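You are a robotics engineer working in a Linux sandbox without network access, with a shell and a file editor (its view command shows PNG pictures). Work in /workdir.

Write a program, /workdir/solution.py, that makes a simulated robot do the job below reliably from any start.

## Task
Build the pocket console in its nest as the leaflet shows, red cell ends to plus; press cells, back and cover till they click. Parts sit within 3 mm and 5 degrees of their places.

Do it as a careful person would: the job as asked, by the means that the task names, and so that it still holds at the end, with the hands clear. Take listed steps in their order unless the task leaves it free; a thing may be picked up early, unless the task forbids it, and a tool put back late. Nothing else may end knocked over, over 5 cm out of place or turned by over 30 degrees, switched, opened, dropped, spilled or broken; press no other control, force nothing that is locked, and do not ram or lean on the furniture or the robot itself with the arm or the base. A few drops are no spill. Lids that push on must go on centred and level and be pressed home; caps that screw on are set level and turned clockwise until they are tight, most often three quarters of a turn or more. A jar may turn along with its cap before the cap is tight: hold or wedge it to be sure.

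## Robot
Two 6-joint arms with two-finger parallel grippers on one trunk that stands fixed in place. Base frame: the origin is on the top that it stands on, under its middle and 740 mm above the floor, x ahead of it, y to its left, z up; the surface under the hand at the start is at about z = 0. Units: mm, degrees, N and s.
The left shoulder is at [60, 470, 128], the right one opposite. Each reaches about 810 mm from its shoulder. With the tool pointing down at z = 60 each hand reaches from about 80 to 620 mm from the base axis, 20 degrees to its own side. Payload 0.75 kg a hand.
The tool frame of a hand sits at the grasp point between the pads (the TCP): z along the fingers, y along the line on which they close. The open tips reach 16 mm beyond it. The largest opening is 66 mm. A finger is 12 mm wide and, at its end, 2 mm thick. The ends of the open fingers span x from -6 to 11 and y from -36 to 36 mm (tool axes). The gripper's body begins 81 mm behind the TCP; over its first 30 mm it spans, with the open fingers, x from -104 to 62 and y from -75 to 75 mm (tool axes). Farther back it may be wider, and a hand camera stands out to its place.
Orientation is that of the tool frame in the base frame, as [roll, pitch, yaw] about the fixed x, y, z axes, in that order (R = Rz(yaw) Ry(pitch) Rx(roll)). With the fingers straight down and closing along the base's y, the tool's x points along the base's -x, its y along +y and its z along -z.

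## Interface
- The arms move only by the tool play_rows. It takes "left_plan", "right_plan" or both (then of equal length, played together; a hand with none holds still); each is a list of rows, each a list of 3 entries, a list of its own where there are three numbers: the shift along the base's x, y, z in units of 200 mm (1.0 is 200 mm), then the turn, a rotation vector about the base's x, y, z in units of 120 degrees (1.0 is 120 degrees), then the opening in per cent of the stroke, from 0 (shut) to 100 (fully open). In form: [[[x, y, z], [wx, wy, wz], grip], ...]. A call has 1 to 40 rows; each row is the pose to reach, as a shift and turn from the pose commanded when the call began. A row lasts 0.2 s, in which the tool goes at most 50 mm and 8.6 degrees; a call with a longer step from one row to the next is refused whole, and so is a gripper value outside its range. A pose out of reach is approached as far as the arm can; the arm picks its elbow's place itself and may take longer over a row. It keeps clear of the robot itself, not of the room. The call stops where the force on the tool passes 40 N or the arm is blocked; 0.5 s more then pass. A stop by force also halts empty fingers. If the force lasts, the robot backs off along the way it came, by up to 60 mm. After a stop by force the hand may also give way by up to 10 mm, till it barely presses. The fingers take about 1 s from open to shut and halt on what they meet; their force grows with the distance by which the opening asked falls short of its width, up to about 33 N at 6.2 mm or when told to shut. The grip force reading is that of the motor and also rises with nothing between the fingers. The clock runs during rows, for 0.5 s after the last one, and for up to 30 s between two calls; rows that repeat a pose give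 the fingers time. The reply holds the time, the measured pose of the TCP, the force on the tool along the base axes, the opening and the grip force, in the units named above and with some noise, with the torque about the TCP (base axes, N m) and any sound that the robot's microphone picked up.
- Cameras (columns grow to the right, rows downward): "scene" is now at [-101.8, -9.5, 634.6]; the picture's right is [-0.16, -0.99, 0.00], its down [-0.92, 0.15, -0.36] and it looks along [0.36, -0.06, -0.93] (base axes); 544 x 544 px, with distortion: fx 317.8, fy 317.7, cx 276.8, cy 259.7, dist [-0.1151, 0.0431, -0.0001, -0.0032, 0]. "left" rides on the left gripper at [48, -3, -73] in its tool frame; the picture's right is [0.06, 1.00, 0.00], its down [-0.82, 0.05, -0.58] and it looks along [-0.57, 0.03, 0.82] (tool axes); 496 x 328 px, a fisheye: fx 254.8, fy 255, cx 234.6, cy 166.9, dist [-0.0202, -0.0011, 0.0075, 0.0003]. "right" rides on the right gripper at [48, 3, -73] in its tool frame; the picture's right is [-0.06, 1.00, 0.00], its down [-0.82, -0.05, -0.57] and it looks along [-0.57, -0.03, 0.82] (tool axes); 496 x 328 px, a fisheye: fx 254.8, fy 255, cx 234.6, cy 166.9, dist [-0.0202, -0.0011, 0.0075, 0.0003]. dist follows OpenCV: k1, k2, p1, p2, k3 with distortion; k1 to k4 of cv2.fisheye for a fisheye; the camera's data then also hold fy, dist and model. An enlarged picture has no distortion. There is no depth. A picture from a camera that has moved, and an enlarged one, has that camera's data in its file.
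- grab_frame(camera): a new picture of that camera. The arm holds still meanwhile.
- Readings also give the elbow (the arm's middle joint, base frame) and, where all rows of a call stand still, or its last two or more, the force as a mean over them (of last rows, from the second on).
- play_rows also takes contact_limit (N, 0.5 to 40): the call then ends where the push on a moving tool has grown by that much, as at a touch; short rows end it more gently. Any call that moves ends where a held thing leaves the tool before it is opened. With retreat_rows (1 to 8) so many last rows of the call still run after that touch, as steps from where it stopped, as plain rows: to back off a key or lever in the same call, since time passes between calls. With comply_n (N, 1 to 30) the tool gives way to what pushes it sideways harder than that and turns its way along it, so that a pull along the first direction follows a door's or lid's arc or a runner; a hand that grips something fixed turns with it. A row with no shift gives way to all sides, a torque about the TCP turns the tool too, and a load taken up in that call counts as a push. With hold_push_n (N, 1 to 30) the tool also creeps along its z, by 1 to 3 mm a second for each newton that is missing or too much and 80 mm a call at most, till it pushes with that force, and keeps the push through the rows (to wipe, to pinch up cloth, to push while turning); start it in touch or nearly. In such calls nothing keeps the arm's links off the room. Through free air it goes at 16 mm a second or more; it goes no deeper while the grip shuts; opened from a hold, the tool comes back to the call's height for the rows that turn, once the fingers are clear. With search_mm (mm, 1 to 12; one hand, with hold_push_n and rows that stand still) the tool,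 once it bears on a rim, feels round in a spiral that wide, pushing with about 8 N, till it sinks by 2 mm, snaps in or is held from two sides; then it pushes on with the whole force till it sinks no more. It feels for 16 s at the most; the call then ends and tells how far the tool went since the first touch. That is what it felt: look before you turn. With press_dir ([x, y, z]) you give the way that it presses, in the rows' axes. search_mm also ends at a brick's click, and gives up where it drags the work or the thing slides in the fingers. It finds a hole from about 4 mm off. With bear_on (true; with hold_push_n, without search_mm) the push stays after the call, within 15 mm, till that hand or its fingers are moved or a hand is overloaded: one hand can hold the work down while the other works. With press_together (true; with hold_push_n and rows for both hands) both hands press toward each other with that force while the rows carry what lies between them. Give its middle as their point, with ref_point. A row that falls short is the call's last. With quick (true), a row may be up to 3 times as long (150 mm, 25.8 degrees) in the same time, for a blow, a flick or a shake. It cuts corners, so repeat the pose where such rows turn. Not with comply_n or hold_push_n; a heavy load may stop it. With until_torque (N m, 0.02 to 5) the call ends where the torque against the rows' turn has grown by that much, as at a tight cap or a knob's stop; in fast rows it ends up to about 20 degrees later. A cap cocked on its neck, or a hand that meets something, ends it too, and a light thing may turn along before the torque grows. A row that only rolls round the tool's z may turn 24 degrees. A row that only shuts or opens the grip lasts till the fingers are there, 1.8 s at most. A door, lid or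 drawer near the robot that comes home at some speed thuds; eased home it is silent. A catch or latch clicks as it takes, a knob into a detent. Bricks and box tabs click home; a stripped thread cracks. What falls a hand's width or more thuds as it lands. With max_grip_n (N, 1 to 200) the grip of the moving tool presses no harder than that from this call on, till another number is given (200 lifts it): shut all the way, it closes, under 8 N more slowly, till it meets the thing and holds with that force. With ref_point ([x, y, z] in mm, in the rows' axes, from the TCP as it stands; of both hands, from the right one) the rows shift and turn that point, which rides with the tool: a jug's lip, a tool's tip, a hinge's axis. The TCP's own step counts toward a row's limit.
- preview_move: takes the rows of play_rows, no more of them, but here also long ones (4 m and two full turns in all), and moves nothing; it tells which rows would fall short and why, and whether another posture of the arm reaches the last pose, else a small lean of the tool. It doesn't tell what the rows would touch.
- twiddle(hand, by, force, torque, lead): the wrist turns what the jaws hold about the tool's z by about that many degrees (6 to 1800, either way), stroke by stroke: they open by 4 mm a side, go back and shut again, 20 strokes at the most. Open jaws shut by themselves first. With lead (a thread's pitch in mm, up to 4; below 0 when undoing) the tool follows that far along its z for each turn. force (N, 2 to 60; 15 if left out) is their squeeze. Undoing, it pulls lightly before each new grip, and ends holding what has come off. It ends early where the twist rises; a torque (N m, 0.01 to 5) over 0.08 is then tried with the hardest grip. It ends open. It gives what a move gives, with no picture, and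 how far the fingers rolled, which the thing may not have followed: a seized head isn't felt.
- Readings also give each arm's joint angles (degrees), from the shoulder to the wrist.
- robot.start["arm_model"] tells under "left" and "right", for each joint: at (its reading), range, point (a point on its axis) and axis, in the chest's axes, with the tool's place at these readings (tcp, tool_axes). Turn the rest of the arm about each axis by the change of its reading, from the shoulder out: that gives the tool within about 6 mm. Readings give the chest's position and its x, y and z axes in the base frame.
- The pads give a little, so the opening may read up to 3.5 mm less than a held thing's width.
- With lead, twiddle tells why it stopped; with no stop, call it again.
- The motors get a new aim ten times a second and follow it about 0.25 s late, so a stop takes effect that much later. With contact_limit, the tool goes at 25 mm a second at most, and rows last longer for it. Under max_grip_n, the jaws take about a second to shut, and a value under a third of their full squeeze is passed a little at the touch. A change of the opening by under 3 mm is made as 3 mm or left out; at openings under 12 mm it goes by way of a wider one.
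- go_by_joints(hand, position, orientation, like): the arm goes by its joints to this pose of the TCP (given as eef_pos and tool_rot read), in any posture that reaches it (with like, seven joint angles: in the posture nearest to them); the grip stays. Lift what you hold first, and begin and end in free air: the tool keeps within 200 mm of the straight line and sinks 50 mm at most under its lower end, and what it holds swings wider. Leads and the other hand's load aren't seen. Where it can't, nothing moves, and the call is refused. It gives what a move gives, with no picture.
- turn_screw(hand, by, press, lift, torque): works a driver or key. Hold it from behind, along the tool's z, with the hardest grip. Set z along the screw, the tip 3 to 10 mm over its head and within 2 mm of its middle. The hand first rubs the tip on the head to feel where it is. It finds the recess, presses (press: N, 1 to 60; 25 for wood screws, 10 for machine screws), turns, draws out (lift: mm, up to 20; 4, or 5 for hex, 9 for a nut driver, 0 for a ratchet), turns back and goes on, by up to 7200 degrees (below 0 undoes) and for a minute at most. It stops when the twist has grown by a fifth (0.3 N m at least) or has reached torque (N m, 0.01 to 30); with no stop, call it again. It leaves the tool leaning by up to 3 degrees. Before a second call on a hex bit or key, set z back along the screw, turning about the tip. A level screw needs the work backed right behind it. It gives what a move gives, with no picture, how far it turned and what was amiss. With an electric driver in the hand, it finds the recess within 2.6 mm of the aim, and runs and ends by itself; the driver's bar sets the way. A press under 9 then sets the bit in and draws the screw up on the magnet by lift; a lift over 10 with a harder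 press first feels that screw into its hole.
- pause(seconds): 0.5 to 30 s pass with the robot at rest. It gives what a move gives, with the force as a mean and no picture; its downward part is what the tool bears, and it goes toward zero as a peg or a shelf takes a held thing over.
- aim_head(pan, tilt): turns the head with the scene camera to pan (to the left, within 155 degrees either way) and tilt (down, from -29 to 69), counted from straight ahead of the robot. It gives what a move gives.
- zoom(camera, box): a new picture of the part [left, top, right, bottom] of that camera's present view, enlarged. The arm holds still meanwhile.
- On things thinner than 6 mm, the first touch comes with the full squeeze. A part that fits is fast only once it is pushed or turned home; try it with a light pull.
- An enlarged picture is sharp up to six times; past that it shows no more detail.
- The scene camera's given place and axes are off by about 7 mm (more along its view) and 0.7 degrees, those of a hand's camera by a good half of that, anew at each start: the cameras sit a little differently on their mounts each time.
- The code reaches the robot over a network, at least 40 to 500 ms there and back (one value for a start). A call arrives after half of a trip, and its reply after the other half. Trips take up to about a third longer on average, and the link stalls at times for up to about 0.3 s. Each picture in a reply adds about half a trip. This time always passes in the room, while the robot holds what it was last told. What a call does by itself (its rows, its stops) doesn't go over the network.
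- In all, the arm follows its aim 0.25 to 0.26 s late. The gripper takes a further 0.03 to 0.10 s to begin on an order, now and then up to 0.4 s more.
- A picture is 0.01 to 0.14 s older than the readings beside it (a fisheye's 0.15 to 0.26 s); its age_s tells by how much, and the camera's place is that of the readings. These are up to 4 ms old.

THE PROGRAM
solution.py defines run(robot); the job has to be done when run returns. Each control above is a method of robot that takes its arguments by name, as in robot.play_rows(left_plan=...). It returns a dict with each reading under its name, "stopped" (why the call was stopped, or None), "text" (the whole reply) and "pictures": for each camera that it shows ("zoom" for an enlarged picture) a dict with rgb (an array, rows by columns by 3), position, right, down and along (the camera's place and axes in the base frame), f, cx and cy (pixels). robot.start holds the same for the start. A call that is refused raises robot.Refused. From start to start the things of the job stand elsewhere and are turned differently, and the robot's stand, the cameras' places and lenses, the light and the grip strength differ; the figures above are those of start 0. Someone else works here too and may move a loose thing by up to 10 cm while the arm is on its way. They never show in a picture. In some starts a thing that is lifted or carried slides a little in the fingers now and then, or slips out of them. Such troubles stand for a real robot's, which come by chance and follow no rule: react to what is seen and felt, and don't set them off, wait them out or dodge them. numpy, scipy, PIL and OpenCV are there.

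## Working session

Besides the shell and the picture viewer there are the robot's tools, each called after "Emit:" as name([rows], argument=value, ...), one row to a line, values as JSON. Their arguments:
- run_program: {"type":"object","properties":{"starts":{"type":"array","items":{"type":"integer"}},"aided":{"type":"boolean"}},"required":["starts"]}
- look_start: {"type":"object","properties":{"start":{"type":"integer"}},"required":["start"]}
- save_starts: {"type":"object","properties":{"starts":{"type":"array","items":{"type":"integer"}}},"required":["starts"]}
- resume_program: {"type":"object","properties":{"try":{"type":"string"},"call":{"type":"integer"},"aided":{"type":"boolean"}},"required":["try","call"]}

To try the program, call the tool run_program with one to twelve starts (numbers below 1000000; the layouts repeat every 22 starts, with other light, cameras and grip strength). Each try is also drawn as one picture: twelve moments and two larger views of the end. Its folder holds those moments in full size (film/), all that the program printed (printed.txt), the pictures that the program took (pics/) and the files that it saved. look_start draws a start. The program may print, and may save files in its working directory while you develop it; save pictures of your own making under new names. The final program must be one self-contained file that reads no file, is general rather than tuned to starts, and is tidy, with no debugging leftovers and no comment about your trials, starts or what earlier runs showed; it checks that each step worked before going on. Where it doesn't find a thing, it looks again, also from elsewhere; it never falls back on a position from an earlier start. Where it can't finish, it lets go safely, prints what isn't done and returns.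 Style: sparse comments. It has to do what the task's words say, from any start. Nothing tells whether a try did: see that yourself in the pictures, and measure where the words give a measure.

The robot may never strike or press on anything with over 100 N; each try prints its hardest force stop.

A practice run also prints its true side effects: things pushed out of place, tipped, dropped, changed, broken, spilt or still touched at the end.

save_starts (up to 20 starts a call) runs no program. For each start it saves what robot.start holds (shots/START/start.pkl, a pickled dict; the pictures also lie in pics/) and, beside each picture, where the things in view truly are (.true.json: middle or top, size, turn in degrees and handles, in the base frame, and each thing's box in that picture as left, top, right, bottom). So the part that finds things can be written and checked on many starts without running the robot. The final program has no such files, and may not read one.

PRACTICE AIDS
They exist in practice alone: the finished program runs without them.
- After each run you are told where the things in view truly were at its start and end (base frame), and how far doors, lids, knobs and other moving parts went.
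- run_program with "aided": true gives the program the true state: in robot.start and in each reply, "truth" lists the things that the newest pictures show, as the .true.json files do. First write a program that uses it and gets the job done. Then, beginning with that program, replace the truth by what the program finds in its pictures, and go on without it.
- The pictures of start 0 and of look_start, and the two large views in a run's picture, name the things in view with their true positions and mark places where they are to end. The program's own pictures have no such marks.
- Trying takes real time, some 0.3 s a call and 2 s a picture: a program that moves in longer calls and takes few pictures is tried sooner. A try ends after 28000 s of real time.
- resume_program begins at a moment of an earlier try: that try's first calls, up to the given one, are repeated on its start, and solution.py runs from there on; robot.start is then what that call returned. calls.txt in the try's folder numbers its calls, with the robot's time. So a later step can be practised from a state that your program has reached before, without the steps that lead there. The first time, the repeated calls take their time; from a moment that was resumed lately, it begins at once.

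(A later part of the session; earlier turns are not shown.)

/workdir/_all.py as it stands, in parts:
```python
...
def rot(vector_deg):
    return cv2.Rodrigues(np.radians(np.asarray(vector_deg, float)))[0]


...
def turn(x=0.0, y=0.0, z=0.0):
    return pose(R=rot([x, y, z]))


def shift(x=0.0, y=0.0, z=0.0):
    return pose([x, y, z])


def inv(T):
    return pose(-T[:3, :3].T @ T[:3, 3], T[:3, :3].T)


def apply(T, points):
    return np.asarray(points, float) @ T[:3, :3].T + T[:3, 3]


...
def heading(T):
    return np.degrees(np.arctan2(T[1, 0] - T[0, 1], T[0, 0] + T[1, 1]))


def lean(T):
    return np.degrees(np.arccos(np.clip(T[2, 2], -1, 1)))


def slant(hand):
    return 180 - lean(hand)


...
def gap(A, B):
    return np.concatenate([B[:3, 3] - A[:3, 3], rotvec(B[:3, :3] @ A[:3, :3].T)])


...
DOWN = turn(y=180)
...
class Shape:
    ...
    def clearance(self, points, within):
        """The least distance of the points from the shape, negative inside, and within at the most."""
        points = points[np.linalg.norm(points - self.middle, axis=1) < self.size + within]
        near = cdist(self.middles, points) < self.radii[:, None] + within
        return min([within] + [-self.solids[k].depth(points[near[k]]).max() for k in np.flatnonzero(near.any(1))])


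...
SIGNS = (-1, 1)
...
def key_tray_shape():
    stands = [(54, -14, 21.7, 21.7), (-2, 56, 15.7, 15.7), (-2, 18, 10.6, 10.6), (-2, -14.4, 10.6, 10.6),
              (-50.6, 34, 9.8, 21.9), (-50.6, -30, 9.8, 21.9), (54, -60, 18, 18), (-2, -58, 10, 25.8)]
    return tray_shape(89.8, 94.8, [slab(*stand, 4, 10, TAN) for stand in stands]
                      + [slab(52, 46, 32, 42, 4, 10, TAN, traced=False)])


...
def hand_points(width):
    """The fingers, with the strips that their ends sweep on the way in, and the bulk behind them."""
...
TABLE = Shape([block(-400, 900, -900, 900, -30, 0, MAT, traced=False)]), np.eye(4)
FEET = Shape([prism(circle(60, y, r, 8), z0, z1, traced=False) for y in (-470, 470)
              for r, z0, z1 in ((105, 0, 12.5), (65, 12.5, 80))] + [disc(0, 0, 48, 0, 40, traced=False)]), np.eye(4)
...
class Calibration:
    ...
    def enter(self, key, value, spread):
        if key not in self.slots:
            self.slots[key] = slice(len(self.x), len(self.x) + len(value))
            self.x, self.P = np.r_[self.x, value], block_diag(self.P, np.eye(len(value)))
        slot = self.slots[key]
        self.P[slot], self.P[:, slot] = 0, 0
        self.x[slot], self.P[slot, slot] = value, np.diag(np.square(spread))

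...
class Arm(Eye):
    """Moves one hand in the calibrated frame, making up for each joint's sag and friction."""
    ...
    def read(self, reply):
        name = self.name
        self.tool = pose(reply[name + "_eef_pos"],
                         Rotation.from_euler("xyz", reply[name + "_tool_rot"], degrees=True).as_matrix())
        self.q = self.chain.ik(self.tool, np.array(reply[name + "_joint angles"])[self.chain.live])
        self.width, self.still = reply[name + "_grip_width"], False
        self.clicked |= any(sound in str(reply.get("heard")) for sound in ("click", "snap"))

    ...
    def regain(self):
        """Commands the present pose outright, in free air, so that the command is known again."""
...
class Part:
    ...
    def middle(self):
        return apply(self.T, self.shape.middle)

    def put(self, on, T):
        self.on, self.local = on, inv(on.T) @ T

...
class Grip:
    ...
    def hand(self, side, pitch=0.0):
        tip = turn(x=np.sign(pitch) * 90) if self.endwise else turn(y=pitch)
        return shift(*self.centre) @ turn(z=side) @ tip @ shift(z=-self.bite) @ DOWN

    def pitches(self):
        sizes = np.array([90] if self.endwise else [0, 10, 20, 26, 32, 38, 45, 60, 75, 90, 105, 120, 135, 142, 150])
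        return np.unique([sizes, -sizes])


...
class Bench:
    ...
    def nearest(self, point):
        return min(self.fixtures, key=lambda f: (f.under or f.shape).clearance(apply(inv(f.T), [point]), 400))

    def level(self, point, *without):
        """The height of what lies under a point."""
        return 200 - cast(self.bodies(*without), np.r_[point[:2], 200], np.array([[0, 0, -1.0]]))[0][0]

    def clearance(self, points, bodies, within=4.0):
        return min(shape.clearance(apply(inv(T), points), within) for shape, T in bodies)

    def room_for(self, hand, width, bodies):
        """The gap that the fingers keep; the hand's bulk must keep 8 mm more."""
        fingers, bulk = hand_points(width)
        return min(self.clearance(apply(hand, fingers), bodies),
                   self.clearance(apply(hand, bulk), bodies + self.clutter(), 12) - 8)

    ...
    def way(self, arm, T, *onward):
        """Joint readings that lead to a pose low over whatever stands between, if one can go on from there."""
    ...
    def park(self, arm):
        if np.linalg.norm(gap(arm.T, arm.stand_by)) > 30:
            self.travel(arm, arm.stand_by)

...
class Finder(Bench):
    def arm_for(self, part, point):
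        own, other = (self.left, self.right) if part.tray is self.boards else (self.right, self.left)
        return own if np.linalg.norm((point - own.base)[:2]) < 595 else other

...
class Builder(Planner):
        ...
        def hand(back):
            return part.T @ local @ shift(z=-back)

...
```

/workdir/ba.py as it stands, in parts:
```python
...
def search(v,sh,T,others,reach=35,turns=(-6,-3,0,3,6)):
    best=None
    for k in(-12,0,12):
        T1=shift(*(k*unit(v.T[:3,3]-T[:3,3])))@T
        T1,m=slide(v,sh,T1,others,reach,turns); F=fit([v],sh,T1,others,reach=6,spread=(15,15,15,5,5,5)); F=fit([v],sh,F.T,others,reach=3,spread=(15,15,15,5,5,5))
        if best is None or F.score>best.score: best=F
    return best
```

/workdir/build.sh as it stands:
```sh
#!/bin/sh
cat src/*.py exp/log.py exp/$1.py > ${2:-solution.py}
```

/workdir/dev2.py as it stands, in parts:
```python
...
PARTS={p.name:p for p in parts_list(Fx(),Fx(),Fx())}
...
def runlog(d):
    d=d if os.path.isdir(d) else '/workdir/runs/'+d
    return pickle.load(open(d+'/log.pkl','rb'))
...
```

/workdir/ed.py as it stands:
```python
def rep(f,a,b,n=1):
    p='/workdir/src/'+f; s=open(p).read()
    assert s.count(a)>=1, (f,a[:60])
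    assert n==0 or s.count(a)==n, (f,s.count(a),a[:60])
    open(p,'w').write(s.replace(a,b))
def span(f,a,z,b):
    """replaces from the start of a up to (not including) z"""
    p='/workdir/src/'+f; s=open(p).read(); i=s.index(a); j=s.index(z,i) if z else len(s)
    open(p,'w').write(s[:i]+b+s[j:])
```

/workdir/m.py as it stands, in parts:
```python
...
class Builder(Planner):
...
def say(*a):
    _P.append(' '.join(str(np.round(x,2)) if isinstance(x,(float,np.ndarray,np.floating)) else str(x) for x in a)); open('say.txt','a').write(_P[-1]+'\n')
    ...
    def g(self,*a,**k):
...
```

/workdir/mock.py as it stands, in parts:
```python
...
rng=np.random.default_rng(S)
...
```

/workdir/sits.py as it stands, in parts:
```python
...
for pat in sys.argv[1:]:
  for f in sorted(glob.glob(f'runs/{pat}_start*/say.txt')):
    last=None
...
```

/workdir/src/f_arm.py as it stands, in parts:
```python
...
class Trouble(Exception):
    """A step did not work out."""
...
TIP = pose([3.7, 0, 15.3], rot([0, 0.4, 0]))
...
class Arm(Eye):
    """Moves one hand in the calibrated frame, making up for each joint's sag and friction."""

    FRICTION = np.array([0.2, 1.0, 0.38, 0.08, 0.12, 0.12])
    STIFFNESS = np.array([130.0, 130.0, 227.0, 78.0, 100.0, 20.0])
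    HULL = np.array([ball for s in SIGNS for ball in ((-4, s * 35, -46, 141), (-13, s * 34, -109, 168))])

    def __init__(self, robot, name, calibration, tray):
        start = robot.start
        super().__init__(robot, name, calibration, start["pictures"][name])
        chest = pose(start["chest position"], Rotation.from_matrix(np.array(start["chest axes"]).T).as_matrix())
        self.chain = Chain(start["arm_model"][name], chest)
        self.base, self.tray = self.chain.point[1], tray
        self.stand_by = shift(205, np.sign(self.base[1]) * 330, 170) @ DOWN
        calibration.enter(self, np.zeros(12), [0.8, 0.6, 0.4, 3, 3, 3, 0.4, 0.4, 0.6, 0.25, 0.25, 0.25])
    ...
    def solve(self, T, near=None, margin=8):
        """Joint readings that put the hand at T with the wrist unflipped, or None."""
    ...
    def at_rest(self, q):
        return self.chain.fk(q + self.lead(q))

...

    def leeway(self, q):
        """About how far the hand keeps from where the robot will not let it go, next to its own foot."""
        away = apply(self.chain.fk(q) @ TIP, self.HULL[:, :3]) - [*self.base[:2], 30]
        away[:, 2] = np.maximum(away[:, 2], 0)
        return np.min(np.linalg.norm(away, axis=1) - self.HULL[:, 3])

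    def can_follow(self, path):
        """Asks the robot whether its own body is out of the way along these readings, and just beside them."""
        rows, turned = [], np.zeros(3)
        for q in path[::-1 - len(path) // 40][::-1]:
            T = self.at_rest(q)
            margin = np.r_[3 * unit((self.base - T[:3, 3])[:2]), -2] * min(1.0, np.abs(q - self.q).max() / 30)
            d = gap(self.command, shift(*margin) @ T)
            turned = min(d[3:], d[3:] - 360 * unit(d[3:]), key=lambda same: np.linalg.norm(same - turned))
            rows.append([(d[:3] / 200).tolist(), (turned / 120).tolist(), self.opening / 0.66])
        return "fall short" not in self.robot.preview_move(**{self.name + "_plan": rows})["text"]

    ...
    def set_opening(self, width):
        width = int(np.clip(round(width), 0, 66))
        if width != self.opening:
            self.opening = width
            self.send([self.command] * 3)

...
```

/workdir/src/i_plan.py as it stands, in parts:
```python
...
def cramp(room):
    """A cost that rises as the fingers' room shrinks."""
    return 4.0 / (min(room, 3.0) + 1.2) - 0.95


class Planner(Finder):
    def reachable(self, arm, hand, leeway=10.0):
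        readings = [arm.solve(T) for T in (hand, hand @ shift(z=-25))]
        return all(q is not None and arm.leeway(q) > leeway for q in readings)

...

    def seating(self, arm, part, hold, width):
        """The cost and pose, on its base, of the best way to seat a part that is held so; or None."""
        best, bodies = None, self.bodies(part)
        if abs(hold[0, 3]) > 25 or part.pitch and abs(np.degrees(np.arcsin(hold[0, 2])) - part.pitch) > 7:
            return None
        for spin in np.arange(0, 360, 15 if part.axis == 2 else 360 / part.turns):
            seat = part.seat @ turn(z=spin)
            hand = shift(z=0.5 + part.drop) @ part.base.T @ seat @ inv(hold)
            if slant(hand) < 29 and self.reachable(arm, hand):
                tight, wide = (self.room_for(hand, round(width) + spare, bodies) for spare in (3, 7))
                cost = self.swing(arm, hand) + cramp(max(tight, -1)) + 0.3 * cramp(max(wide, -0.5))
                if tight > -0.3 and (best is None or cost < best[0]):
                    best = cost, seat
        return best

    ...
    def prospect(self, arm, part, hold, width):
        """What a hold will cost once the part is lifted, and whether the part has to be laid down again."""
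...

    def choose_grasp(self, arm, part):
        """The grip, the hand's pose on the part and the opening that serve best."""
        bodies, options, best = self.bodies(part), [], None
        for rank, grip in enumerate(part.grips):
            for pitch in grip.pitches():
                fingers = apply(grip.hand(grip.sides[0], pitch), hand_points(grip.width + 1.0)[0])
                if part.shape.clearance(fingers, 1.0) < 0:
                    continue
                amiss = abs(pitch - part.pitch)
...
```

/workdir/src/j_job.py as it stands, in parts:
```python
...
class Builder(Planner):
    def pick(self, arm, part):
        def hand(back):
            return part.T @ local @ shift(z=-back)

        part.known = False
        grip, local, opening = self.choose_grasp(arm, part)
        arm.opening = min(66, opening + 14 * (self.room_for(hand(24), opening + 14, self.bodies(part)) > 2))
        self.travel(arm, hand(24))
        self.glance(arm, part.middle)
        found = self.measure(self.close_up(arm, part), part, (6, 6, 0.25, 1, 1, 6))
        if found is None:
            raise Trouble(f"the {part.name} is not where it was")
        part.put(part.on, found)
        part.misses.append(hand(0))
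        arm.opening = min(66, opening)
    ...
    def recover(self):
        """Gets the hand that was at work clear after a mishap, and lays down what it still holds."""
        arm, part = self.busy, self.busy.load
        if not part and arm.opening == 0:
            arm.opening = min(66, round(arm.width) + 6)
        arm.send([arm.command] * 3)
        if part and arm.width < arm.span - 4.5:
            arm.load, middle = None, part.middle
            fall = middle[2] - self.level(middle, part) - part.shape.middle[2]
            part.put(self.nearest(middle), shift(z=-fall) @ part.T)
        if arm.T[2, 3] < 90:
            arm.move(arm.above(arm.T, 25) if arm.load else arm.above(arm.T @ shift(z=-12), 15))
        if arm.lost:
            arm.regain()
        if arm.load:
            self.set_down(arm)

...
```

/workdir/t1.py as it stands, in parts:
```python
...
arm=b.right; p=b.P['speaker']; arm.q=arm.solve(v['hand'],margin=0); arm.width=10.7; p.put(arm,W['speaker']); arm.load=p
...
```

```bash
cd /workdir && cat > t.py <<'E'
exec(open('dev2.py').read())
P=np.array([-14.86,31.03,36.98,71.48,1.39]); B=np.array([[-1.96,1.14,-22.02,79.08],[-22.46,18.99,-60.3,74.82],[16.81,19.59,-63.62,75.29]])
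def lee(T,w):
    c=np.vstack([apply(T,np.c_[B[:,0],s*(B[:,1]+w/2),B[:,2]]) for s in (-1,1)])-[60,-470,0]; c=c@rot([0,0,P[0]]); d=np.c_[np.abs(c[:,:2]-[P[4],0]),c[:,2]]-P[1:4]
    return (np.linalg.norm(np.maximum(d,0),axis=1)-np.tile(B[:,3],2)).min()
part=PARTS['orange key']; tray=(key_tray_shape(),shift(140,-265)); bodies=[TABLE,FEET,tray]
T=shift(137,-367,6)@turn(z=-84)@turn(y=71)@shift(*-part.shape.middle)
cl=lambda pts,bodies,w=4:min(s.clearance(apply(inv(M),pts),w) for s,M in bodies)
print('part clearance',[round(cl(apply(T,part.points),[b]),1) for b in bodies])
rows=[]
for gi,grip in enumerate(part.grips[:3]):
  for side in range(0,360,15):
    for pitch in np.r_[60:136:7.5,-135:-59:7.5]:
      H0=T@grip.hand(side,pitch)
      if slant(H0)>52: continue
      for skew in (0,12,-12,24,-24):
        for dx in (0,2.5,-2.5):
          H=H0@turn(z=skew)@shift(dx)
          for w in (17,21):
            l=lee(H,w)
            if l<-3: continue
            f=apply(H,hand_points(w)[0]); r=cl(f,bodies)
            if r>-.3: rows.append((l,r,gi,side,pitch,skew,dx,w,slant(H),heading(H@DOWN),cl(f,[(part.shape,T)])))
R=np.array(rows); print(len(R))
for name,m in (('plain',(R[:,5]==0)&(R[:,6]==0)),('dx',R[:,5]==0),('skew12',(abs(R[:,5])<13)&(R[:,6]==0)),('skew24',R[:,6]==0),('all',R[:,0]>-99)):
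    print(name); S=R[m]; S=S[np.argsort(-S[:,0])]; top=-9
    for s in S:
        if s[1]>top+.4: top=s[1]; print('  ',s.round(1))
E
OMP_NUM_THREADS=1 python t.py
```

```text
part clearance [np.float64(-0.1), 4, np.float64(0.7)]
432
plain
   [   5.6   -0.1    1.     0.  -105.     0.     0.    17.    34.   -84.     2.1]
   [  1.4   0.3   1.  330.  -82.5   0.    0.   17.   31.3 -91.1   2.1]
   [ -0.1   0.8   1.    0.  -97.5   0.    0.   17.   26.5 -84.    2.1]
dx
   [  12.6   -0.3    0.   330.  -112.5    0.    -2.5   17.    50.8  -83.     2.1]
   [   6.8    0.2    0.     0.  -112.5    0.    -2.5   17.    41.5  -84.     2.1]
   [   6.7    0.7    1.   345.  -105.     0.    -2.5   17.    37.1  -84.6    2.1]
   [  4.4   1.5   1.  345.  -97.5   0.   -2.5  17.   30.3 -85.6   2.1]
   [ -2.2   2.5   1.  345.  -90.    0.   -2.5  17.   24.  -86.5   2.2]
skew12
   [ 12.1   0.1   1.  150.   90.   12.    0.   17.   35.   78.9   1.2]
   [  9.2   1.    1.  165.   90.   12.    0.   17.   24.   81.5   1.2]
   [  3.9   1.6   1.  345.  -90.   12.    0.   17.   24.  -98.5   1.2]
skew24
   [ 13.8  -0.1   1.  150.   90.   24.    0.   17.   35.   66.9   0.3]
   [ 11.9   0.5   1.  150.   82.5  24.    0.   17.   31.3  64.9   0.3]
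   [  9.2   1.    1.  165.   90.   12.    0.   17.   24.   81.5   1.2]
   [  3.9   1.6   1.  345.  -90.   12.    0.   17.   24.  -98.5   1.2]
all
   [ 15.2   0.2   1.  150.  105.   24.    2.5  21.   45.   70.9   1.7]
   [ 13.6   0.9   1.  150.   97.5  24.    2.5  21.   39.7  68.8   1.6]
   [ 11.8   1.3   1.  150.   90.   24.    2.5  21.   35.   66.9   1.7]
   [  9.1   1.9   1.  165.   97.5  12.    2.5  17.   30.3  82.4   1.4]
   [  7.    2.5   1.  165.   90.   12.    2.5  17.   24.   81.5   1.4]
   [  1.7   3.4   1.  345.  -90.   12.   -2.5  17.   24.  -98.5   1.4]
```

```bash
cd /workdir && python - <<'E'
from ed import *
rep('f_arm.py','''    HULL = np.array([ball for s in SIGNS for ball in ((-4, s * 35, -46, 141), (-13, s * 34, -109, 168))])
''','''    HULL = np.array([(-2, 1.1, -22, 79), (-22.5, 19, -60.3, 74.8), (16.8, 19.6, -63.6, 75.3)])
''')
span('f_arm.py','    def leeway(','    def can_follow(','''    def leeway(self, q, width=66):
        """About how far the fingers keep from where the robot will not let them go, next to its own foot."""
        balls = np.vstack([(self.HULL + [0, width / 2, 0, 0]) * [1, s, 1, 1] for s in SIGNS])
        at = apply(turn(z=15) @ shift(*-self.base[:2]) @ self.at_rest(q) @ TIP, balls[:, :3])
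        return np.min(np.linalg.norm(np.maximum(np.abs(at) - [31, 37, 71.5], 0), axis=1) - balls[:, 3])

''')
span('i_plan.py','    def reachable(','    def seating(','''    def reachable(self, arm, hand, leeway=10.0, width=66):
        readings = [arm.solve(T) for T in (hand, hand @ shift(z=-25))]
        return all(q is not None and arm.leeway(q, width) > leeway for q in readings)

    def swing(self, arm, hand, width=66):
        """A small cost for hands that are tilted, turned far from the arm's own direction, or close to its foot."""
        q = arm.solve(hand)
        return (0.02 * slant(hand) + 0.002 * abs(q[5]) + 0.01 * max(0.0, abs(q[5]) - 140)
                + 0.008 * max(0.0, 15 - arm.leeway(q, width)) ** 2)

''')
span('i_plan.py','    def choose_grasp(',None,'''    def grasps(self, part):
        """Ways to take hold of a part, each with the least that it can cost; those held askew come last."""
        options = []
        for rank, grip in enumerate(part.grips):
            for pitch in grip.pitches():
                fingers = apply(grip.hand(grip.sides[0], pitch), hand_points(grip.width + 1.0)[0])
                if part.shape.clearance(fingers, 1.0) < 0:
                    continue
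                amiss = abs(pitch - part.pitch)
                detours = ((amiss > (5 if part.pitch else 27)) + 0.6 * (abs(pitch) > 62) + 0.6 * (abs(pitch) > 92)
                           + grip.endwise + (grip.centre[1] != 0))
                for side in grip.sides:
                    tilt = slant(part.T @ grip.hand(side, pitch))
                    least = 0.3 * rank + 0.03 * amiss + 0.02 * tilt + 4 * detours
                    for skew, aside in product((0, -12, 12, -24, 24), (0, -2.5, 2.5)) if tilt < 52 else ():
                        awry = (3 + 0.05 * abs(skew) + 0.3 * abs(aside)) * bool(skew or aside)
                        options.append((least + awry, grip, side, pitch, skew, aside))
        return sorted(options, key=lambda option: option[0])

    def choose_grasp(self, arm, part):
        """The grip, the hand's pose on the part and the opening that serve best."""
        bodies, prospects, best = self.bodies(part), {}, None
        for least, grip, side, pitch, skew, aside in self.grasps(part):
            if best and least + 0.4 > best[0]:
                break
            local = grip.hand(side, pitch) @ turn(z=skew) @ shift(aside)
            hand = part.T @ local
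            room, spare = max((self.room_for(hand, round(grip.width) + spare, bodies) * spare / 8, spare)
                              for spare in (8, 4))
            opening = round(grip.width) + spare
            if room < -0.8 or not self.reachable(arm, hand, -2, arm.opening):
                continue
            if (skew or aside) and part.shape.clearance(apply(local, hand_points(opening)[0]), 1.0) < 1:
                continue
            key = grip, pitch, side if part.axis != 2 else 0
            if key not in prospects:
                prospects[key] = self.prospect(arm, part, inv(grip.hand(side, pitch)), grip.width)
            later, detour = prospects[key]
            cost = least + self.swing(arm, hand, arm.opening) - 0.02 * slant(hand) + cramp(room)
            cost += later + 4 * (detour and least < 4) + 8 * (room < -0.3)
            cost += sum(np.linalg.norm(gap(hand, other)) < 20 for other in part.misses)
            if (best is None or cost < best[0]) and self.way(arm, hand @ shift(z=-24), hand):
                best = cost, grip, local, opening
        if best is None:
            raise Trouble(f"there is no way to take hold of the {part.name}")
        return best[1:]
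''')
rep('j_job.py','''        grip, local, opening = self.choose_grasp(arm, part)
        arm.opening = min(66, opening + 14 * (''','''        if np.linalg.norm((part.middle - arm.base)[:2]) < 160:  # narrow jaws may come nearer to the arm's foot
            self.park(arm)
            arm.set_opening(max(grip.width for grip in part.grips) + 8)
        grip, local, opening = self.choose_grasp(arm, part)
        arm.opening = min(arm.opening, opening + 14 * (''')
E
grep -n "arm.opening\b" src/j_job.py; cat hb.py; cat t1.py | head -40; sed -n '/def preview_move/,/every row/p' mock.py
```

```text
18:        arm.opening = min(arm.opening, opening + 14 * (self.room_for(hand(24), opening + 14, self.bodies(part)) > 2))
26:        arm.opening = min(66, opening)
142:        arm.opening = 66
168:            arm.opening = grip.width
184:        if not part and arm.opening == 0:
185:            arm.opening = min(66, round(arm.width) + 6)
_M=MOCK; _S=S; os.chdir('/workdir'); exec(open('dev2.py').read())
def setup(run,n):
    L=runlog(run); W=L['views'][n]['world']; b=Builder(_M)
    for f in (b.face,b.keys,b.boards):
        T=W[f.name]; b.calibration.enter(f,[*T[:3,3],heading(T)],[.1]*4); b.fixtures.append(f)
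    for p in b.parts:
        if p.name in W: p.put(b.nearest(W[p.name][:3,3]),W[p.name]); p.known=True
    b.P={p.name:p for p in b.parts}
    return b
exec(open('t1.py').read())
import pickle
C=pickle.load(open('carries.pkl','rb')); b=setup('025_start46',65); H=[]; t0=time.process_time()
for c in C:
    W=c['world']
    for f in b.fixtures: T=W[f.name]; b.calibration.enter(f,[*T[:3,3],heading(T)],[.1]*4)
    for p in b.parts:
        p.on=None
        if p.name in W: p.put(b.nearest(W[p.name][:3,3]),W[p.name])
    arm=getattr(b,c['arm']); p=b.P[c['name']]
    q=arm.solve(c['hand'],margin=0)
    if q is None: continue
    arm.q=q; arm.width=c['w']; arm.command=arm.at_rest(q); p.put(arm,W[p.name]); arm.load=p
    arm.can_follow=lambda path,arm=arm: all(arm.leeway(q)>min(3,arm.leeway(arm.q)-2,arm.leeway(path[-1])-2) for q in path)
    path=b.way(arm,c['goal']); arm.load=None
    if path is None: print(c['run'],c['name'],'none'); continue
    z=max(arm.posed(q=q)[2,3] for q in path); H.append(z)
    if z>80: print(c['run'],round(c['t']),c['name'],round(z),len(path),'dt',round(c['dt']),c['hand'][:3,3].round(),round(slant(c['hand'])),c['goal'][:3,3].round(),round(slant(c['goal'])),q.round(),path[-1].round())
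print(np.percentile(H,[10,50,80,90,95,100]),len(H),time.process_time()-t0)
# the carry of start 46
L=runlog('025_start46'); v=L['views'][65]; W=v['world']
for f in b.fixtures: T=W[f.name]; b.calibration.enter(f,[*T[:3,3],heading(T)],[.1]*4)
for p in b.parts:
    p.on=None
    if p.name in W: p.put(b.nearest(W[p.name][:3,3]),W[p.name])
arm=b.right; p=b.P['speaker']; arm.q=arm.solve(v['hand'],margin=0); arm.width=10.7; p.put(arm,W['speaker']); arm.load=p
seat=b.seating(arm,p,p.local,12)[1]; T=shift(z=16.6)@b.face.T@seat@inv(p.local); path=b.way(arm,T); print([arm.posed(q=q)[:3,3].round().tolist() for q in path[::3]])
    def preview_move(s,**k):
        n=[x for x in k if x.endswith('_plan')][0]; a=s.A[n[:-5]]; assert len(k[n])<=40; json.dumps(k)
        for d,w,_ in k[n]:
            H=nudge(a.cmd,np.r_[np.array(d)*200,np.array(w)*120])@TIP
            c=apply(H,Arm.HULL[:,:3])-[*a.ch.point[1][:2],30]; c[:,2]=np.maximum(c[:,2],0)
            if np.min(np.linalg.norm(c,axis=1)-Arm.HULL[:,3])<0: return {'text':'would fall short: no clear posture'}
        return {'text':'every row is in reach'}
```

```bash
cd /workdir && python - <<'E'
from ed import *
span('i_plan.py','    def grasps(',None,'''    def grasps(self, part):
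        """Ways to take hold of a part, by the least that they can cost; askew or off the middle is a last resort."""
        options = []
        variants = [(3 * bool(skew or aside) + 0.05 * abs(skew) + 0.3 * abs(aside), turn(z=skew) @ shift(aside))
                    for skew in (0, -12, 12, -24, 24) for aside in (0, -2.5, 2.5)]
        for rank, grip in enumerate(part.grips):
            for pitch in grip.pitches():
                fingers = apply(grip.hand(grip.sides[0], pitch), hand_points(grip.width + 1.0)[0])
                if part.shape.clearance(fingers, 1.0) < 0:
                    continue
                amiss = abs(pitch - part.pitch)
                detours = ((amiss > (5 if part.pitch else 27)) + 0.6 * (abs(pitch) > 62) + 0.6 * (abs(pitch) > 92)
                           + grip.endwise + (grip.centre[1] != 0))
                for side in grip.sides:
                    local = grip.hand(side, pitch)
                    tilt = slant(part.T @ local)
                    if tilt < 52:
                        least = 0.3 * rank + 0.03 * amiss + 0.02 * tilt + 4 * detours
                        options += [(least + extra, detours, grip, side, pitch, local @ V) for extra, V in variants]
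        return sorted(options, key=lambda option: option[0])

    def choose_grasp(self, arm, part):
        """The grip, the hand's pose on the part and the opening that serve best."""
        bodies, prospects, best = self.bodies(part), {}, None
        for least, detours, grip, side, pitch, local in self.grasps(part):
            if best and least + 0.4 > best[0]:
                break
            hand, width = part.T @ local, round(grip.width)
            if not self.reachable(arm, hand, -2, arm.opening):
                continue
            room, spare = max((self.room_for(hand, width + spare, bodies) * spare / 8, spare) for spare in (8, 4))
            if room < -0.8 or part.shape.clearance(apply(local, hand_points(width + spare)[0]), 1.0) < 1:
                continue
            key = grip, pitch, side if part.axis != 2 else 0
            if key not in prospects:
                prospects[key] = self.prospect(arm, part, inv(grip.hand(side, pitch)), grip.width)
            later, detour = prospects[key]
            cost = least + self.swing(arm, hand, arm.opening) - 0.02 * slant(hand) + cramp(room)
            cost += later + 4 * (detour and not detours) + 8 * (room < -0.3)
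            cost += sum(np.linalg.norm(gap(hand, other)) < 20 for other in part.misses)
            if (best is None or cost < best[0]) and self.way(arm, hand @ shift(z=-24), hand):
                best = cost, grip, local, width + spare
        if best is None:
            raise Trouble(f"there is no way to take hold of the {part.name}")
        return best[1:]
''')
span('j_job.py','        if np.linalg.norm((part.middle - arm.base)[:2]) < 160:','        grip, local, opening =','''        by_foot = np.linalg.norm((part.middle - arm.base)[:2]) < 160  # the robot lets narrow jaws come nearer to it
        if by_foot:
            self.park(arm)
        arm.set_opening(max(grip.width for grip in part.grips) + 8 if by_foot else 66)
''')
s=open('mock.py').read()
a=s.index("            c=apply(H,Arm.HULL[:,:3])"); z=s.index("        return {'text':'every row")
s=s[:a]+"""            B=np.vstack([(Arm.HULL+[0,a.w/2,0,0])*[1,k,1,1] for k in (-1,1)]); at=apply(turn(z=15)@shift(*-a.ch.point[1][:2])@H,B[:,:3])
            if np.min(np.linalg.norm(np.maximum(np.abs(at)-[31,37,71.5],0),axis=1)-B[:,3])<0: return {'text':'would fall short: no clear posture'}
"""+s[z:]
open('mock.py','w').write(s)
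E
cat > t1.py <<'E'
# old vs new planner on the logged picks
import importlib.util
OLD={}; exec(compile(''.join(open(f).read() for f in sorted(glob.glob('/workdir/snap/f1/*.py'))),'old','exec'),OLD)
runs=sorted(glob.glob('/workdir/runs/02[57]_*')); runs=runs[int(os.environ['K'])::4]
def prep(B,W):
    b=B(_M)
    for f in (b.face,b.keys,b.boards):
        T=W[f.name]; b.calibration.enter(f,[*T[:3,3],heading(T)],[.1]*4); b.fixtures.append(f)
    for p in b.parts:
        if p.name in W: p.put(b.nearest(W[p.name][:3,3]),W[p.name]); p.known=True
    for arm in (b.left,b.right):
        arm.q=arm.solve(arm.stand_by); arm.command=arm.at_rest(arm.q)
        arm.can_follow=lambda path,arm=arm: all(Arm.leeway(arm,q,arm.opening)>3 for q in path[-3:])
    return b
def brief(b,p,r): H=p.T@r[1]; arm=b.arm_for(p,p.middle); return f'g{p.grips.index(r[0])} sl{slant(H):.0f} y{heading(H@DOWN):.0f} p{slant(r[1]):.0f} o{r[2]} room{b.room_for(H,r[2],b.bodies(p)):.1f} lee{Arm.leeway(arm,arm.solve(H),r[2]):.0f}'
class A(Arm): pass
for run in runs:
    L=runlog(run); V=L['views']; lines=[l for l in open(run+'/say.txt') if 'choose_grasp' in l and '!!' not in l]
    for l in lines:
        import re
        n=int(re.search(r'#(\d+)',l).group(1)); name=re.search(r'choose_grasp \w+ (.*?) \[',l).group(1)
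        W=V[n+1].get('world',{})
        if name not in W or name in('back','cover') and run!=runs[0]: continue
        res=[]
        for B in (OLD['Builder'],Builder):
            b=prep(B,W); p=[p for p in b.parts if p.name==name][0]; arm=b.arm_for(p,p.middle)
            if B is not Builder: arm.HULL2=Arm.HULL; arm.can_follow=lambda path,arm=arm: all(lee(arm,q)>3 for q in path[-3:])
            elif np.linalg.norm((p.middle-arm.base)[:2])<160: arm.opening=arm.width=round(max(g.width for g in p.grips)+8)
            def lee(arm,q,w=66):
                B=np.vstack([(Arm.HULL+[0,w/2,0,0])*[1,k,1,1] for k in (-1,1)]); at=apply(turn(z=15)@shift(*-arm.base[:2])@arm.at_rest(q)@TIP,B[:,:3])
                return np.min(np.linalg.norm(np.maximum(np.abs(at)-[31,37,71.5],0),axis=1)-B[:,3])
            t0=time.process_time()
            try:
                r=b.choose_grasp(arm,p); H=p.T@r[1]
                res.append((f'g{p.grips.index(r[0])} sl{slant(H):.0f} y{heading(H@DOWN):.0f} p{slant(r[1]):.0f} o{r[2]} room{b.room_for(H,r[2],b.bodies(p)):.1f} lee{lee(arm,arm.solve(H),r[2]):.0f}',time.process_time()-t0))
            except Exception as e: res.append((str(e),time.process_time()-t0))
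        if res[0][0]!=res[1][0] or res[1][1]>10: print(run[-2:],name[:9],p.middle.round().astype(int),round(lean(p.T)),'|',res[0][0],'|',res[1][0],round(res[0][1]),round(res[1][1]),flush=True)
E
nproc; for k in 0 1 2 3; do (K=$k OMP_NUM_THREADS=1 timeout 560 python mock.py $k x hb.py > o$k.txt 2>&1 &) ; done; sleep 1; cat mock.py | tail -5 | cut -c1-250
```

```text
2
finally:
    print('sim',round(r.t),'real',round(time.time()-t0))
    for p in r.parts:
        goal=(r.pose[p.base] if p.base in r.pose else p.base.T)@p.seat; d=gap(goal,p.like(r.pose[p],goal))
        if np.abs(d[:3]).max()<15: print(p.name,d.round(1),end='; ')
```

```bash
cd /workdir && while pgrep -f "mock.py" >/dev/null; do sleep 5; done; cat o0.txt o1.txt o2.txt o3.txt | sort -k2,2 -k4,4 | cut -c1-170 | head -90
```

```text
44 cross key [ 146 -370    8] 15 | g0 sl14 y47 p20 o33 room2.6 lee11 | g0 sl14 y-133 p20 o33 room2.6 lee5 3 2
44 cross key [ 146 -371    8] 15 | g0 sl14 y49 p20 o33 room2.2 lee11 | g0 sl14 y-131 p20 o33 room2.2 lee6 3 2
45 cross key [  90 -335   10] 0 | g0 sl0 y83 p0 o33 room3.8 lee7 | g0 sl20 y-67 p20 o33 room4.0 lee6 1 1
55 cross key [  86 -318   11] 49 | g0 sl16 y-95 p60 o33 room4.0 lee29 | g0 sl12 y-96 p45 o33 room4.0 lee13 1 1
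30 orange ke [  93 -181   10] 0 | g1 sl0 y79 p0 o21 room2.3 lee162 | g1 sl0 y79 p0 o21 room2.3 lee162 15 16
41 orange ke [  82 -196    9] 0 | g1 sl0 y79 p0 o21 room4.0 lee147 | g1 sl0 y79 p0 o21 room4.0 lee147 12 13
44 orange ke [  65 -238   10] 8 | g1 sl8 y79 p0 o21 room3.9 lee104 | g1 sl8 y79 p0 o21 room3.9 lee104 12 12
45 orange ke [ 136 -162    6] 0 | g1 sl0 y93 p0 o21 room2.2 lee183 | g1 sl0 y93 p0 o21 room2.2 lee183 16 15
48 orange ke [ 238 -177    5] 0 | g1 sl0 y-175 p0 o21 room1.9 lee190 | g1 sl0 y-175 p0 o21 room1.9 lee190 15 17
49 orange ke [ 273 -142    6] 0 | g1 sl10 y169 p10 o21 room4.0 lee238 | g1 sl10 y169 p10 o21 room4.0 lee238 13 14
50 orange ke [ 129 -217    9] 0 | g1 sl0 y48 p0 o21 room3.1 lee124 | g1 sl0 y48 p0 o21 room3.1 lee124 9 10
51 orange ke [ 245 -182    6] 2 | g1 sl2 y178 p0 o21 room2.4 lee191 | g1 sl2 y178 p0 o21 room2.4 lee191 16 16
53 orange ke [  50 -203   15] 0 | g1 sl0 y90 p0 o21 room4.0 lee136 | g1 sl0 y90 p0 o21 room4.0 lee136 13 13
54 orange ke [  89 -336    9] 0 | g1 sl10 y85 p10 o21 room4.0 lee17 | g1 sl10 y85 p10 o21 room4.0 lee17 9 15
55 orange ke [  72 -130    9] 0 | g1 sl0 y55 p0 o21 room2.3 lee197 | g1 sl0 y55 p0 o21 room2.3 lee197 14 13
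57 orange ke [ 126 -247   16] 0 | g1 sl0 y68 p0 o21 room4.0 lee102 | g1 sl0 y68 p0 o21 room4.0 lee102 12 13
58 orange ke [  60 -334    9] 0 | g1 sl0 y86 p0 o21 room2.3 lee6 | g1 sl0 y86 p0 o21 room2.3 lee6 9 16
56 speaker [  62 -339   11] 22 | g0 sl24 y93 p10 o20 room3.4 lee12 | g0 sl26 y77 p10 o20 room3.1 lee18 7 8
47 speaker [ 104 -345    8] 0 | g0 sl10 y76 p10 o20 room1.1 lee15 | g0 sl10 y91 p10 o20 room3.6 lee8 3 5
53 speaker [ 128 -366    9] 49 | g1 sl27 y72 p60 o26 room0.1 lee10 | g1 sl27 y72 p60 o26 room0.1 lee10 2 17
49 speaker [ 175 -168   10] 60 | g1 sl26 y77 p38 o26 room1.0 lee212 | g1 sl26 y77 p38 o26 room1.0 lee212 2 10
45 teal key [  42 -210    6] 76 | g1 sl33 y131 p45 o17 room0.1 lee137 | g1 sl33 y131 p45 o17 room0.1 lee137 17 22
47 teal key [ 185 -160    6] 73 | g0 sl13 y87 p60 o21 room3.5 lee215 | g0 sl13 y87 p60 o21 room3.5 lee215 8 11
57 teal key [ 182 -296   11] 90 | g2 sl30 y92 p60 o21 room2.0 lee41 | g0 sl30 y92 p60 o21 room1.0 lee39 4 5
```

```bash
cd /workdir && python - <<'E'
from ed import *
rep('i_plan.py','0.008 * max(0.0, 15 - arm.leeway(q, width)) ** 2','0.012 * max(0.0, 16 - arm.leeway(q, width)) ** 2')
E
cat > t1.py <<'E'
K=int(os.environ['K']); rng=np.random.default_rng(K)
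def prep():
    b=Builder(_M)
    for f,x in ((b.face,(170,-30)),(b.keys,(140,-265)),(b.boards,(140,180))): b.calibration.enter(f,[*x,0,0],[.1]*4); b.fixtures.append(f)
    for arm in (b.left,b.right):
        arm.q=arm.solve(arm.stand_by); arm.command=arm.at_rest(arm.q)
        arm.can_follow=lambda path,arm=arm: all(arm.leeway(q,arm.opening)>3 for q in path[-3:])
    b.P={p.name:p for p in b.parts}
    return b
def test(b,p,T):
    p.put(b.keys,T); arm=b.right
    arm.opening=arm.width=round(max(g.width for g in p.grips)+8) if np.linalg.norm((p.middle-arm.base)[:2])<160 else 66
    t0=time.process_time()
    try:
        r=b.choose_grasp(arm,p); H=p.T@r[1]
        s=f'g{p.grips.index(r[0])} sl{slant(H):.0f} y{heading(H@DOWN):.0f} p{slant(r[1]):.0f} o{r[2]} room{b.room_for(H,r[2],b.bodies(p)):.1f} lee{arm.leeway(arm.solve(H),r[2]):.0f} skew{np.degrees(np.arcsin(r[1][2,1])):.0f}'
    except Trouble as e: s='NONE'
    print(p.name[:7],p.middle.round().astype(int),'r',round(np.linalg.norm((p.middle-arm.base)[:2])),'lean',round(lean(T)),'az',round(np.degrees(np.arctan2(T[1,2],T[0,2]))),'|',s,round(time.process_time()-t0),flush=True)
b=prep(); p=b.P['orange key']
if K==0:
  for az in (-84,-90,-78): test(b,p,shift(137,-367,6)@turn(z=az)@turn(y=71)@shift(*-p.shape.middle))
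for it in range(200):
    b=prep(); name=rng.choice(['speaker','teal key','teal key','cross key']); p=b.P[name]
    x,y=rng.uniform(35,175),rng.uniform(-376,-325)
    tilt={'speaker':[0,0,180],'teal key':[0,73,73,90,180],'cross key':[0,0,50]}[name]; tilt=rng.choice(tilt)
    R=turn(z=rng.uniform(0,360))@turn(y=tilt)@turn(z=rng.uniform(0,360))@shift(*-p.shape.middle); floor=b.level(np.array([x,y]))
    if floor>4.5: continue
    T=shift(x,y,floor-apply(R,p.points)[:,2].min())@R
    if b.clearance(apply(T,p.points),b.bodies(p))<-.2 or np.linalg.norm([x-60,y+470])<112: continue
    test(b,p,T)
E
for k in 0 1; do (K=$k OMP_NUM_THREADS=1 timeout 500 python mock.py $k x hb.py > o$k.txt 2>&1 &) ; done; sleep 5; while pgrep -f "mock.py" >/dev/null; do sleep 5; done; head -3 o0.txt; cat o0.txt o1.txt | wc -l; cat o0.txt o1.txt | grep "NONE\|room-\|room0\|lee[0-4] " | cut -c1-170 | sort | head -60
```

```text
orange  [ 137 -367    6] r 128 lean 71 az -84 | g1 sl24 y93 p90 o17 room-0.4 lee8 skew0 63
orange  [ 137 -367    6] r 128 lean 71 az -90 | g0 sl24 y-93 p90 o21 room0.9 lee4 skew0 48
orange  [ 137 -367    6] r 128 lean 71 az -78 | g0 sl29 y-111 p75 o17 room1.0 lee4 skew23 60
38
cross k [  37 -348    6] r 125 lean 0 az 0 | g0 sl20 y88 p20 o33 room-0.1 lee12 skew0 30
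cross k [  90 -340   10] r 134 lean 0 az 0 | g0 sl20 y-140 p20 o33 room2.6 lee3 skew0 1
orange  [ 137 -367    6] r 128 lean 71 az -78 | g0 sl29 y-111 p75 o17 room1.0 lee4 skew23 60
orange  [ 137 -367    6] r 128 lean 71 az -84 | g1 sl24 y93 p90 o17 room-0.4 lee8 skew0 63
orange  [ 137 -367    6] r 128 lean 71 az -90 | g0 sl24 y-93 p90 o21 room0.9 lee4 skew0 48
teal ke [  37 -349    6] r 123 lean 73 az -114 | g0 sl28 y69 p90 o17 room0.5 lee4 skew0 52
teal ke [  38 -352    6] r 120 lean 90 az 45 | g1 sl36 y-141 p60 o17 room-0.2 lee5 skew0 46
teal ke [  66 -346   10] r 124 lean 90 az 137 | g1 sl33 y141 p60 o17 room0.1 lee12 skew0 13
teal ke [ 117 -333   10] r 148 lean 90 az -154 | g0 sl27 y-151 p75 o17 room-0.2 lee7 skew0 44
teal ke [ 131 -343   10] r 145 lean 180 az -122 | g2 sl30 y64 p150 o21 room0.9 lee37 skew6 66
teal ke [ 131 -349   10] r 140 lean 180 az -128 | g2 sl30 y86 p150 o17 room-0.5 lee33 skew0 68
teal ke [ 147 -340   10] r 156 lean 73 az 11 | g1 sl47 y180 p26 o21 room0.6 lee38 skew-5 26
teal ke [ 157 -374    6] r 136 lean 73 az -12 | g2 sl30 y161 p45 o17 room-0.1 lee10 skew0 31
teal ke [ 165 -333   10] r 173 lean 180 az -168 | g2 sl30 y6 p150 o21 room0.8 lee45 skew0 74
teal ke [ 169 -338   10] r 171 lean 180 az -146 | g2 sl30 y117 p150 o17 room0.6 lee39 skew0 66
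```

```bash
cd /workdir && python - <<'E'
from ed import *
rep('i_plan.py','(3 * bool(skew or aside) + 0.05','(1.5 * bool(skew or aside) + 0.05')
rep('j_job.py','''        if arm.lost:
            arm.regain()
        if arm.load:''','''        arm.regain()
        if arm.load:''')
E
sed -i 's/^for it in range(200)/for it in range(0)/' t1.py; K=0 OMP_NUM_THREADS=1 python mock.py 0 x hb.py; awk 'length>120{print FILENAME":"FNR": "length}' src/*.py; ./build.sh e0
```

```text
orange  [ 137 -367    6] r 128 lean 71 az -84 | g0 sl29 y-117 p75 o17 room1.0 lee4 skew23 64
orange  [ 137 -367    6] r 128 lean 71 az -90 | g0 sl24 y-93 p90 o21 room0.9 lee4 skew0 55
orange  [ 137 -367    6] r 128 lean 71 az -78 | g0 sl29 y-111 p75 o17 room1.0 lee4 skew23 59
```

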